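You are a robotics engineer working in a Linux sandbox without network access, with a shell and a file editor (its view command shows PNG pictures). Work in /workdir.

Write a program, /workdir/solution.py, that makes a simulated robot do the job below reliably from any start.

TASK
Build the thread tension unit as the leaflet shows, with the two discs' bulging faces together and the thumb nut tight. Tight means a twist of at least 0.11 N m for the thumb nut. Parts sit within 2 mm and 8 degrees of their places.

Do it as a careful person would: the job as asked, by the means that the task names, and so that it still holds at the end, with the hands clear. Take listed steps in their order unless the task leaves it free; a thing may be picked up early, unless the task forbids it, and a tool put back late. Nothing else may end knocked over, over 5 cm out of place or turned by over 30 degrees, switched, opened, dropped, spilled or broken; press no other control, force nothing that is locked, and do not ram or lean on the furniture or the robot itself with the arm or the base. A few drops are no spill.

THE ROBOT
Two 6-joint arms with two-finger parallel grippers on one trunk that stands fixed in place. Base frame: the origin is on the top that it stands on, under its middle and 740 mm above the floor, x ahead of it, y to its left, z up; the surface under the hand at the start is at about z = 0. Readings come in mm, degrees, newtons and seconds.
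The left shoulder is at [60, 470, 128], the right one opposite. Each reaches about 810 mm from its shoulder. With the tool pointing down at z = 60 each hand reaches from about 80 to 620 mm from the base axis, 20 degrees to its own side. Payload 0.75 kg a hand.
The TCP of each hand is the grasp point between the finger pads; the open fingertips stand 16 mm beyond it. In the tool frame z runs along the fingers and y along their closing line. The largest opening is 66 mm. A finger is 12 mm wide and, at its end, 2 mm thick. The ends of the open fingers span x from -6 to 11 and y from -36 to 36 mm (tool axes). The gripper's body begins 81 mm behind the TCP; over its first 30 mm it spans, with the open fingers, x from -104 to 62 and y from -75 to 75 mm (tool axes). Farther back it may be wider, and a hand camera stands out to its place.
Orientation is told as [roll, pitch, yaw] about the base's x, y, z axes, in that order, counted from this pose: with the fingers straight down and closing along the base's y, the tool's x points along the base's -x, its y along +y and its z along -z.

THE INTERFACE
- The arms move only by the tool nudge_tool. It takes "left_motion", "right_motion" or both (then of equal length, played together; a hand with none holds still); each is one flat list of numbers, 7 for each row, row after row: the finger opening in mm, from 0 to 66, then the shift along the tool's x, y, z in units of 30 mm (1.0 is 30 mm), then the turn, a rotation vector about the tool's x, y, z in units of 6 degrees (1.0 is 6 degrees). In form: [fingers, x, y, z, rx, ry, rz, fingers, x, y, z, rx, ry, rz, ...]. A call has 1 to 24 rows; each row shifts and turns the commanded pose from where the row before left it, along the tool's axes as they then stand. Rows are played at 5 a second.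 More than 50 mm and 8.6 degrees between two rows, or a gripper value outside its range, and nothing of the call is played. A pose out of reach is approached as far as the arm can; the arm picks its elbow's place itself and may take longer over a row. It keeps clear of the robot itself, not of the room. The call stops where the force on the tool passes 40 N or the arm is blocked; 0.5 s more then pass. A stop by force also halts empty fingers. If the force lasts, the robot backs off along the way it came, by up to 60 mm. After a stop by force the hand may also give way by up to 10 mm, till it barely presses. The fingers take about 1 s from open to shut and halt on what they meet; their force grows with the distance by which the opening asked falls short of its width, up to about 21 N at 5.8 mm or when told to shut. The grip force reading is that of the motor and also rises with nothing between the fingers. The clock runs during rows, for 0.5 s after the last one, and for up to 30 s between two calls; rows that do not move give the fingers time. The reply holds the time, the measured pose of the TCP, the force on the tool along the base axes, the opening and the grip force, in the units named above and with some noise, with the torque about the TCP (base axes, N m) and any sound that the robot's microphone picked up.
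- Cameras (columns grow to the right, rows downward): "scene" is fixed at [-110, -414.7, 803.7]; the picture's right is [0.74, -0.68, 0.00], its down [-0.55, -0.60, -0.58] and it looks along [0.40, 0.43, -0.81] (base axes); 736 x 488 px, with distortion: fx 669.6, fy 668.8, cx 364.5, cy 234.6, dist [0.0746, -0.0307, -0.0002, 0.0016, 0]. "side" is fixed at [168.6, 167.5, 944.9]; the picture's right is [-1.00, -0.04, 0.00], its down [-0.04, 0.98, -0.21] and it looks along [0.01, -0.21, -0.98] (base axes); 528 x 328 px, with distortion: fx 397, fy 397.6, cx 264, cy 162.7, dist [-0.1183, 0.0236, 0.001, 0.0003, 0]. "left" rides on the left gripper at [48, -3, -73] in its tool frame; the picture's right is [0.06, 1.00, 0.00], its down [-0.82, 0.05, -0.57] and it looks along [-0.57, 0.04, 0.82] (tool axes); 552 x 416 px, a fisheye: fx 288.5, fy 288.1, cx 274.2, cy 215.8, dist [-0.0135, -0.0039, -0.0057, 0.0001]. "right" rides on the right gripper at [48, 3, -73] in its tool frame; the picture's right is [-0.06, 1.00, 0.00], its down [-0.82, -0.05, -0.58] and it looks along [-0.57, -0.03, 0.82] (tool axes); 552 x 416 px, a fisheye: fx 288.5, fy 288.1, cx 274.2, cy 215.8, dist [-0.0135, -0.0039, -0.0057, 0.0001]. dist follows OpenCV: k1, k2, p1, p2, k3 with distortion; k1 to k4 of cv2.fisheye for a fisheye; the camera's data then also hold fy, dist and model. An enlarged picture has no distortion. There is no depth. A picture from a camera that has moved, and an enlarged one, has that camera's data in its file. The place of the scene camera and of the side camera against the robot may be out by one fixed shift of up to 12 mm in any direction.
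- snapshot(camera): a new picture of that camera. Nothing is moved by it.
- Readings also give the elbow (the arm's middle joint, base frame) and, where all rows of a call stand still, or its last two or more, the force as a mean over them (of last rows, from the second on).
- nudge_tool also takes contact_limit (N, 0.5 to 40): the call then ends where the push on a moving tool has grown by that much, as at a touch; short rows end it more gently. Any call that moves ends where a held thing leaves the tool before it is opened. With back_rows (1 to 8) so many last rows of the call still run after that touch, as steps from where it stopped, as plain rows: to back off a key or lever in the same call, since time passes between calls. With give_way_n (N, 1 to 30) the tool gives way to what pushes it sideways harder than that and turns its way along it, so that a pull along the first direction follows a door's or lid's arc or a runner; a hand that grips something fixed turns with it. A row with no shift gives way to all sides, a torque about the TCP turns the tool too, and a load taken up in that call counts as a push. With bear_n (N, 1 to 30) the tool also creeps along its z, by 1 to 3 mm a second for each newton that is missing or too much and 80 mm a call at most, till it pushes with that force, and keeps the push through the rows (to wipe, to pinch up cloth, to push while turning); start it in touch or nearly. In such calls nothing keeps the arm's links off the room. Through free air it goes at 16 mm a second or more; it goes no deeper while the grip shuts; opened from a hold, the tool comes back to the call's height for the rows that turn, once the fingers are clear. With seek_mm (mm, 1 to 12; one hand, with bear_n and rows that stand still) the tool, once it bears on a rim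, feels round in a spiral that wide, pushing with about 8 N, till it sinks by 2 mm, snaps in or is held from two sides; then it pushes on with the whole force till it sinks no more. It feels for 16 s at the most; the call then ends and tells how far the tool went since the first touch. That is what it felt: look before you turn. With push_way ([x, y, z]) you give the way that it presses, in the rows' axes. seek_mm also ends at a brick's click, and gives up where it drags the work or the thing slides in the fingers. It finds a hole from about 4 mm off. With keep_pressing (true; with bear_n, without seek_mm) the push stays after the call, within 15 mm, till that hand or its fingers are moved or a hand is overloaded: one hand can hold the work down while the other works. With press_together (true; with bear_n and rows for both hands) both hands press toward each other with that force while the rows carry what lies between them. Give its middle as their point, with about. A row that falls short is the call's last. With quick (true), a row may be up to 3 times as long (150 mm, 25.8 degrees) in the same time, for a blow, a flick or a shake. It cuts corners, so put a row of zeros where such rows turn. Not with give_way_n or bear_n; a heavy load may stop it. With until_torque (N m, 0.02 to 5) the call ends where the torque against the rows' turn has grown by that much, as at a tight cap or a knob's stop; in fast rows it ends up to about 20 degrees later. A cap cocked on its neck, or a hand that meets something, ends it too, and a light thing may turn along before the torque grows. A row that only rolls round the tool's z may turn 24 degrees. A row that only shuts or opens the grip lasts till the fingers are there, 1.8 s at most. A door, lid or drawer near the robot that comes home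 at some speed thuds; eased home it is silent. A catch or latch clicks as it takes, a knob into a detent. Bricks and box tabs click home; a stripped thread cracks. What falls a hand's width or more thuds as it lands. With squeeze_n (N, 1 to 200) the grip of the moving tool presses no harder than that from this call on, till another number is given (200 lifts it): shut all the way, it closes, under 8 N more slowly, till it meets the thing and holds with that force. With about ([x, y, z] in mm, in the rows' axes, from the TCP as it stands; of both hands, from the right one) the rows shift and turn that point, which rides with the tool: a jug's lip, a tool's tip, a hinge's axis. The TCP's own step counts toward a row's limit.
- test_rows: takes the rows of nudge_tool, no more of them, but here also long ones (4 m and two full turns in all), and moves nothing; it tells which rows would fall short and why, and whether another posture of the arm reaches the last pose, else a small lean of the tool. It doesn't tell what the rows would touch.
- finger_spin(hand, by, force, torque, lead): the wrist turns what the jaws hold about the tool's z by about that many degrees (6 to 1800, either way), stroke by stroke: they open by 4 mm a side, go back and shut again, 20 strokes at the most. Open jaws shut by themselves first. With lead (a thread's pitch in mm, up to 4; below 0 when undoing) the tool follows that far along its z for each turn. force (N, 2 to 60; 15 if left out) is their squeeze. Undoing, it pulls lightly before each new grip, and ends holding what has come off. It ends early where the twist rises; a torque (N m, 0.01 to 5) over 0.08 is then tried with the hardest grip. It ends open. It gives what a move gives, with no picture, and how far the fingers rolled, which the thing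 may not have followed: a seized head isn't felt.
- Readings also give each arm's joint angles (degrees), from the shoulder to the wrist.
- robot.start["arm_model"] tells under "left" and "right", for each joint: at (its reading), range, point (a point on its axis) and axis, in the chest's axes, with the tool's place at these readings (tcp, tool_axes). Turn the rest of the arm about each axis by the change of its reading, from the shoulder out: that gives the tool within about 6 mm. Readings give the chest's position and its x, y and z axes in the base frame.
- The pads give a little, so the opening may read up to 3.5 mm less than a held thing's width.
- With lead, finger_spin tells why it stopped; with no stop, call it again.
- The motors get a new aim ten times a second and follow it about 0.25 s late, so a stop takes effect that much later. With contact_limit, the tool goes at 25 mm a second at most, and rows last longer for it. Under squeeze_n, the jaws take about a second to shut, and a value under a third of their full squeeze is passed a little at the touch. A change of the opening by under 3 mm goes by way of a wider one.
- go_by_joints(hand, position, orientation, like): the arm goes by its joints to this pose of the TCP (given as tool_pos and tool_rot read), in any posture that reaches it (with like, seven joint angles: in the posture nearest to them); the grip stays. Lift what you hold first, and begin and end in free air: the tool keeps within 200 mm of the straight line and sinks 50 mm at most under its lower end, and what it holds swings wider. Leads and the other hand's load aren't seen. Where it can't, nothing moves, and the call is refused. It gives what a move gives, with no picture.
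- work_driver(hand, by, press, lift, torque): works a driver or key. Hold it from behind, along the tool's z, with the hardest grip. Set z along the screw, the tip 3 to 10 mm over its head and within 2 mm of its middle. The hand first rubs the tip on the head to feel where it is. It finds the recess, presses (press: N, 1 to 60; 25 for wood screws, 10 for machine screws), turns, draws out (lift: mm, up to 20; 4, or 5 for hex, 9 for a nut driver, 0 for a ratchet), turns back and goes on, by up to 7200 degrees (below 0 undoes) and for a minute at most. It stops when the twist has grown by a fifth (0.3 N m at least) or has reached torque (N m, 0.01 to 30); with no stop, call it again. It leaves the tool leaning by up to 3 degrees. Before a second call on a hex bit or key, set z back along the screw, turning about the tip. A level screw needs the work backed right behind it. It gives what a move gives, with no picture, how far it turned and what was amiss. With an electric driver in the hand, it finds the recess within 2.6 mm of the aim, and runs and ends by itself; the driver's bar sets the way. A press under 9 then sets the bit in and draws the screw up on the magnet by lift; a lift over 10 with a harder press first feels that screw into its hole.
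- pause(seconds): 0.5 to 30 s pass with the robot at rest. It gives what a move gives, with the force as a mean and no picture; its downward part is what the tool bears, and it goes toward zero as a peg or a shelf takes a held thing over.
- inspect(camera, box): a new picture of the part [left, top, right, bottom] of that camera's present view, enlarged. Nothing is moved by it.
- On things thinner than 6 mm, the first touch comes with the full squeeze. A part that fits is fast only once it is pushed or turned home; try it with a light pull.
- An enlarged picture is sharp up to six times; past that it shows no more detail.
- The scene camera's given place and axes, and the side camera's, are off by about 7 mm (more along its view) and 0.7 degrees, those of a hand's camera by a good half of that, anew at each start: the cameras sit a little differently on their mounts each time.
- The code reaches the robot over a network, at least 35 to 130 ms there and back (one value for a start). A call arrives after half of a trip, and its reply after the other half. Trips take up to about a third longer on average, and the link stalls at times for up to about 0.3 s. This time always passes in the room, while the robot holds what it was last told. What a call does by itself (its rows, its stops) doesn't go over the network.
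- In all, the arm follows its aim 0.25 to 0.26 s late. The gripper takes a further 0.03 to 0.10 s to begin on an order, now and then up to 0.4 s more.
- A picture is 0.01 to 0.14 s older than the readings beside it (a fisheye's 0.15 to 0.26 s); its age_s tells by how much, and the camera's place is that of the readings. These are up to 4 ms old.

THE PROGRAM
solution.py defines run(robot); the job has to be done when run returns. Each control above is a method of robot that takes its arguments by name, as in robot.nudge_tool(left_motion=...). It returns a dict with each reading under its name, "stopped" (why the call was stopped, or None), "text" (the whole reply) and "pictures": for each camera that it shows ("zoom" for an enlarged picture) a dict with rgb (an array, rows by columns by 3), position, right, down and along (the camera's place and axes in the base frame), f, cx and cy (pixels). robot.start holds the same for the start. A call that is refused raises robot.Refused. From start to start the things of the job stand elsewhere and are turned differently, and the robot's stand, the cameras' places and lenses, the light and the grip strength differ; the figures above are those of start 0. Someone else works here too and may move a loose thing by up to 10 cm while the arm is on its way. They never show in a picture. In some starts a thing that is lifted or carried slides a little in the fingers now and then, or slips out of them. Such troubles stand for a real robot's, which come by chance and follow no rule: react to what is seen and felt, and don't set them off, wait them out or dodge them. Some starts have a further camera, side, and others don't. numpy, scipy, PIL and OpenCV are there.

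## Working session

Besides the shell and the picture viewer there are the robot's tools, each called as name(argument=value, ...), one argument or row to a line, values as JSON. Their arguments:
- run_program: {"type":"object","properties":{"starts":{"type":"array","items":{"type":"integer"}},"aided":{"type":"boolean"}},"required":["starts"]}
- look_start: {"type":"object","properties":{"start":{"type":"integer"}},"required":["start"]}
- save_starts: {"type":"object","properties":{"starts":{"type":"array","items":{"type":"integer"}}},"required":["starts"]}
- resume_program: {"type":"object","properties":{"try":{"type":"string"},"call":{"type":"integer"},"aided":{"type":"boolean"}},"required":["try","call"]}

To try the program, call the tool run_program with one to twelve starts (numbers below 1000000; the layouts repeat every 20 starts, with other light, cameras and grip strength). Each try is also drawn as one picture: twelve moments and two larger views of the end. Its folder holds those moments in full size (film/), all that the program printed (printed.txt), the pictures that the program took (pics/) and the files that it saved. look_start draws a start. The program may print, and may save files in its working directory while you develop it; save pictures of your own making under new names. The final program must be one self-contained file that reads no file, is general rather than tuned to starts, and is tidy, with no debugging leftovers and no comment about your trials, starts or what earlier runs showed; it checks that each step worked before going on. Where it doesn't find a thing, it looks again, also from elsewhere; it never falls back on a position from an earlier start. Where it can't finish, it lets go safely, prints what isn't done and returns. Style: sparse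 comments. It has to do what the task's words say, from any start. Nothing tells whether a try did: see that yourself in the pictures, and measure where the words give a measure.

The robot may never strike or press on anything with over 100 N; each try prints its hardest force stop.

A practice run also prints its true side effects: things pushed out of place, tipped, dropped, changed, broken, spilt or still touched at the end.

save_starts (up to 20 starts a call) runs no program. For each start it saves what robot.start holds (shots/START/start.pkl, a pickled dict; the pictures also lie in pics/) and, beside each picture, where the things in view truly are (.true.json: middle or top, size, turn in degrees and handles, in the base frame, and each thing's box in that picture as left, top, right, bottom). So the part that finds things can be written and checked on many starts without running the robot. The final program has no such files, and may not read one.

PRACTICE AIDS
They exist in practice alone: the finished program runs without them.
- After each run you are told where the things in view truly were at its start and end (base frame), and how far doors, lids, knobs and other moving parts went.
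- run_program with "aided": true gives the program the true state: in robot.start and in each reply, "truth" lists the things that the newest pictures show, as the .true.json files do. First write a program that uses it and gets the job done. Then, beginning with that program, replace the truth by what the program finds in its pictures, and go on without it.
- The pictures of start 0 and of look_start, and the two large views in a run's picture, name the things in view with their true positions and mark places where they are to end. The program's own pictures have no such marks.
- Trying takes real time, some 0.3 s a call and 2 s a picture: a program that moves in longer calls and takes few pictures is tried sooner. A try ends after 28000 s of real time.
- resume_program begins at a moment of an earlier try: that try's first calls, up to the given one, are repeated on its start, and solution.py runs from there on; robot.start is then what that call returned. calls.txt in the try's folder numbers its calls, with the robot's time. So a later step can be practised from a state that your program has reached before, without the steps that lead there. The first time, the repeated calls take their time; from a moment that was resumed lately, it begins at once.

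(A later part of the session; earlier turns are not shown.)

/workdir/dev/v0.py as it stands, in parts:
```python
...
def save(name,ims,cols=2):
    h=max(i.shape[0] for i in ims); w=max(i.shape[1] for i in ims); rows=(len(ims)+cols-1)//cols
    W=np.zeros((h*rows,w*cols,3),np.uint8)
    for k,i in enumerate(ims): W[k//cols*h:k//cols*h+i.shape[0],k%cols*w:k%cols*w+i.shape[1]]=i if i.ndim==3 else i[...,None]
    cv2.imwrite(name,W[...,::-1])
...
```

View /workdir/v/a.png

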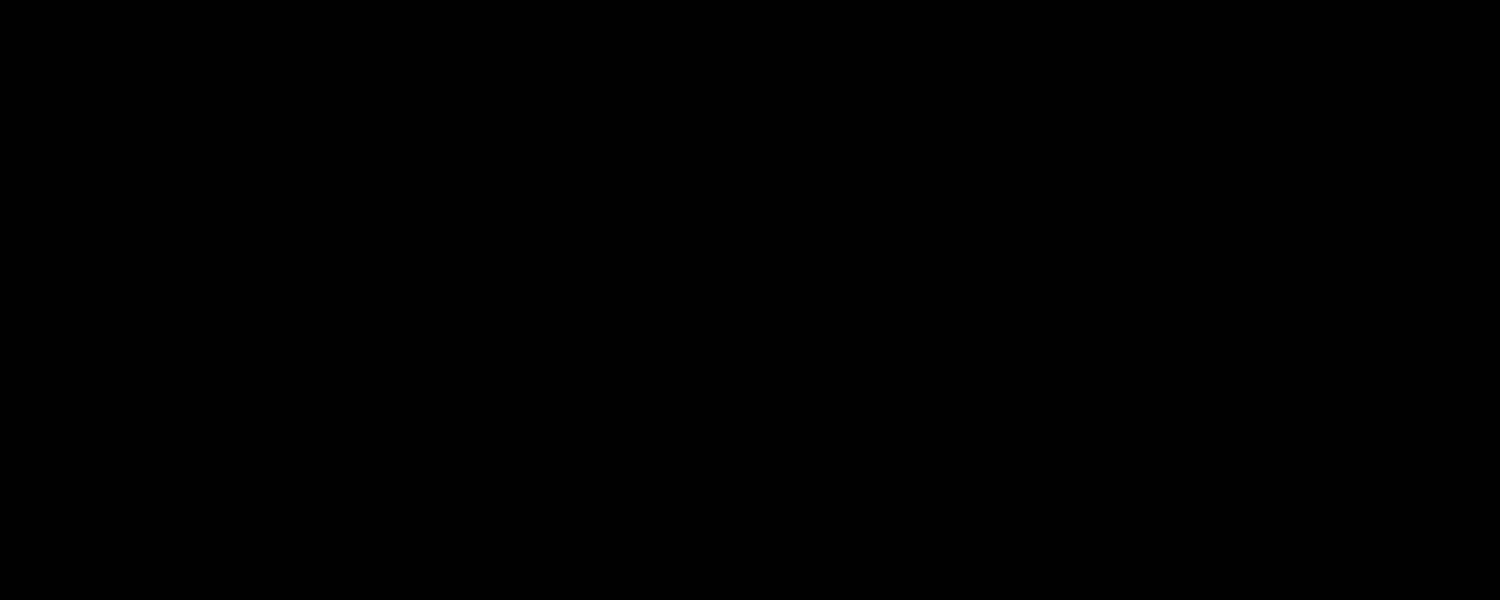

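View /workdir/v/b.png

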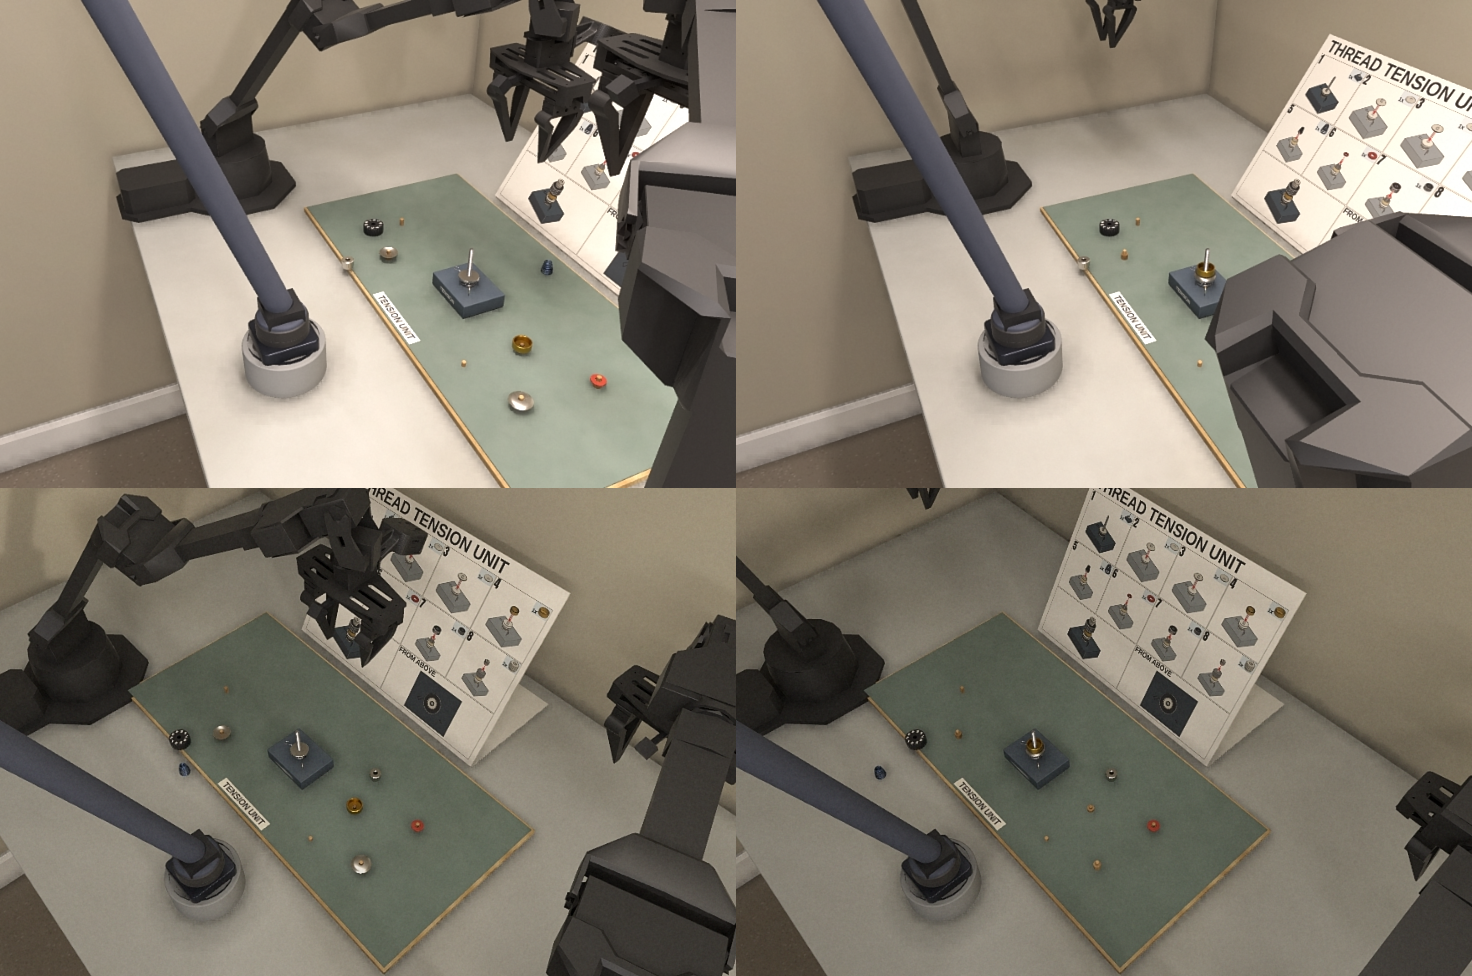

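View /workdir/runs/046_start175/film.png

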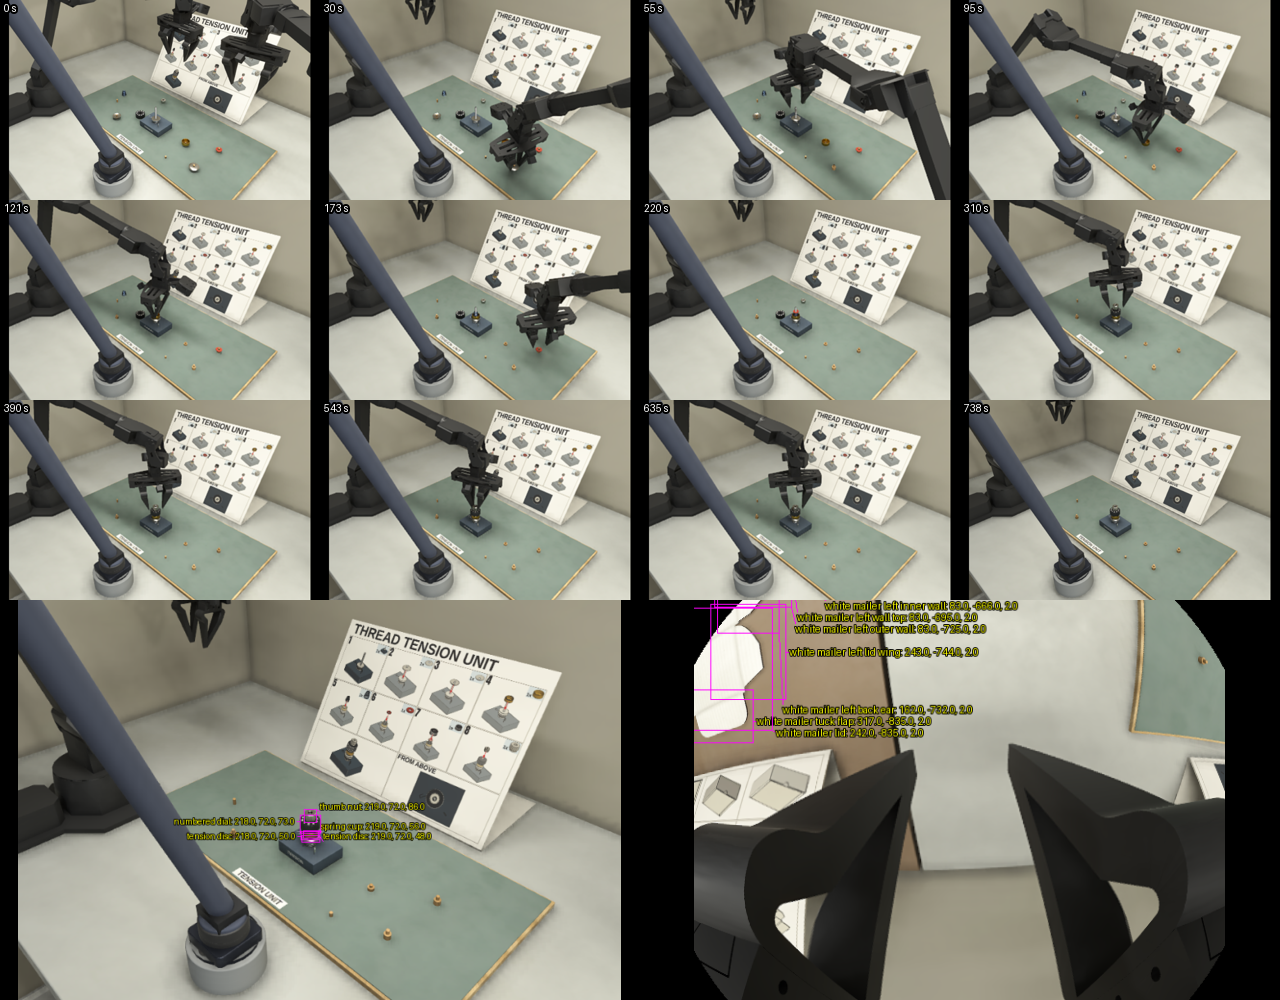

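```bash
cd /workdir && python3 - <<'E'
import glob,numpy as np
from PIL import Image, ImageDraw
def pics(s,k='zoom'): return sorted(glob.glob(f'/workdir/runs/046_start{s}/pics/*{k}*.png'),key=lambda p:int(p.split('/')[-1].split('_')[0]))
out=Image.new('RGB',(1500,600))
for i,s in enumerate((168,169,170,171,173,175,176,177,178,179)):
    best=None
    for f in pics(s):
        a=np.asarray(Image.open(f).convert('RGB').resize((300,300))).astype(int)[:200,90:210]
        if ((a[...,0]>1.7*a[...,1])&(a[...,0]>70)).sum()>350: best=f
    if best:
        im=Image.open(best).convert('RGB').resize((300,300)); ImageDraw.Draw(im).text((4,4),str(s)); out.paste(im,(i%5*300,i//5*300))
out.save('v/a.png')
E
```

```text
(no output)
```

View /workdir/v/a.png

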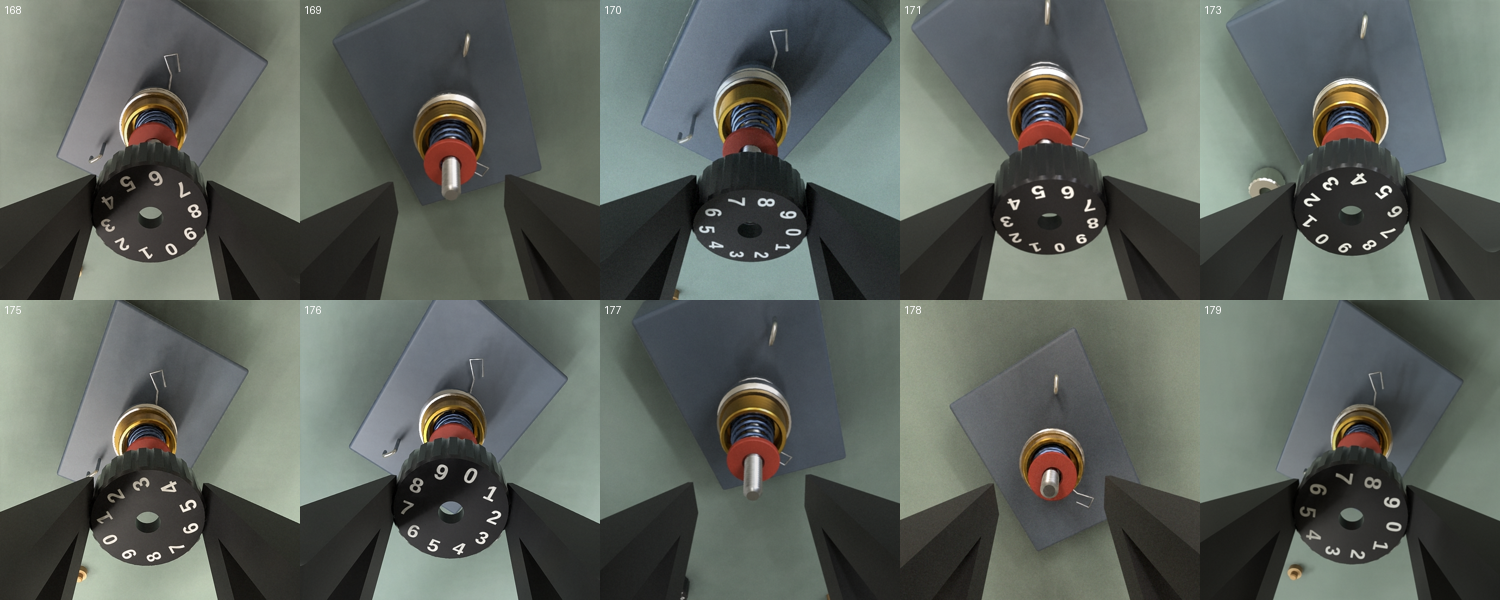

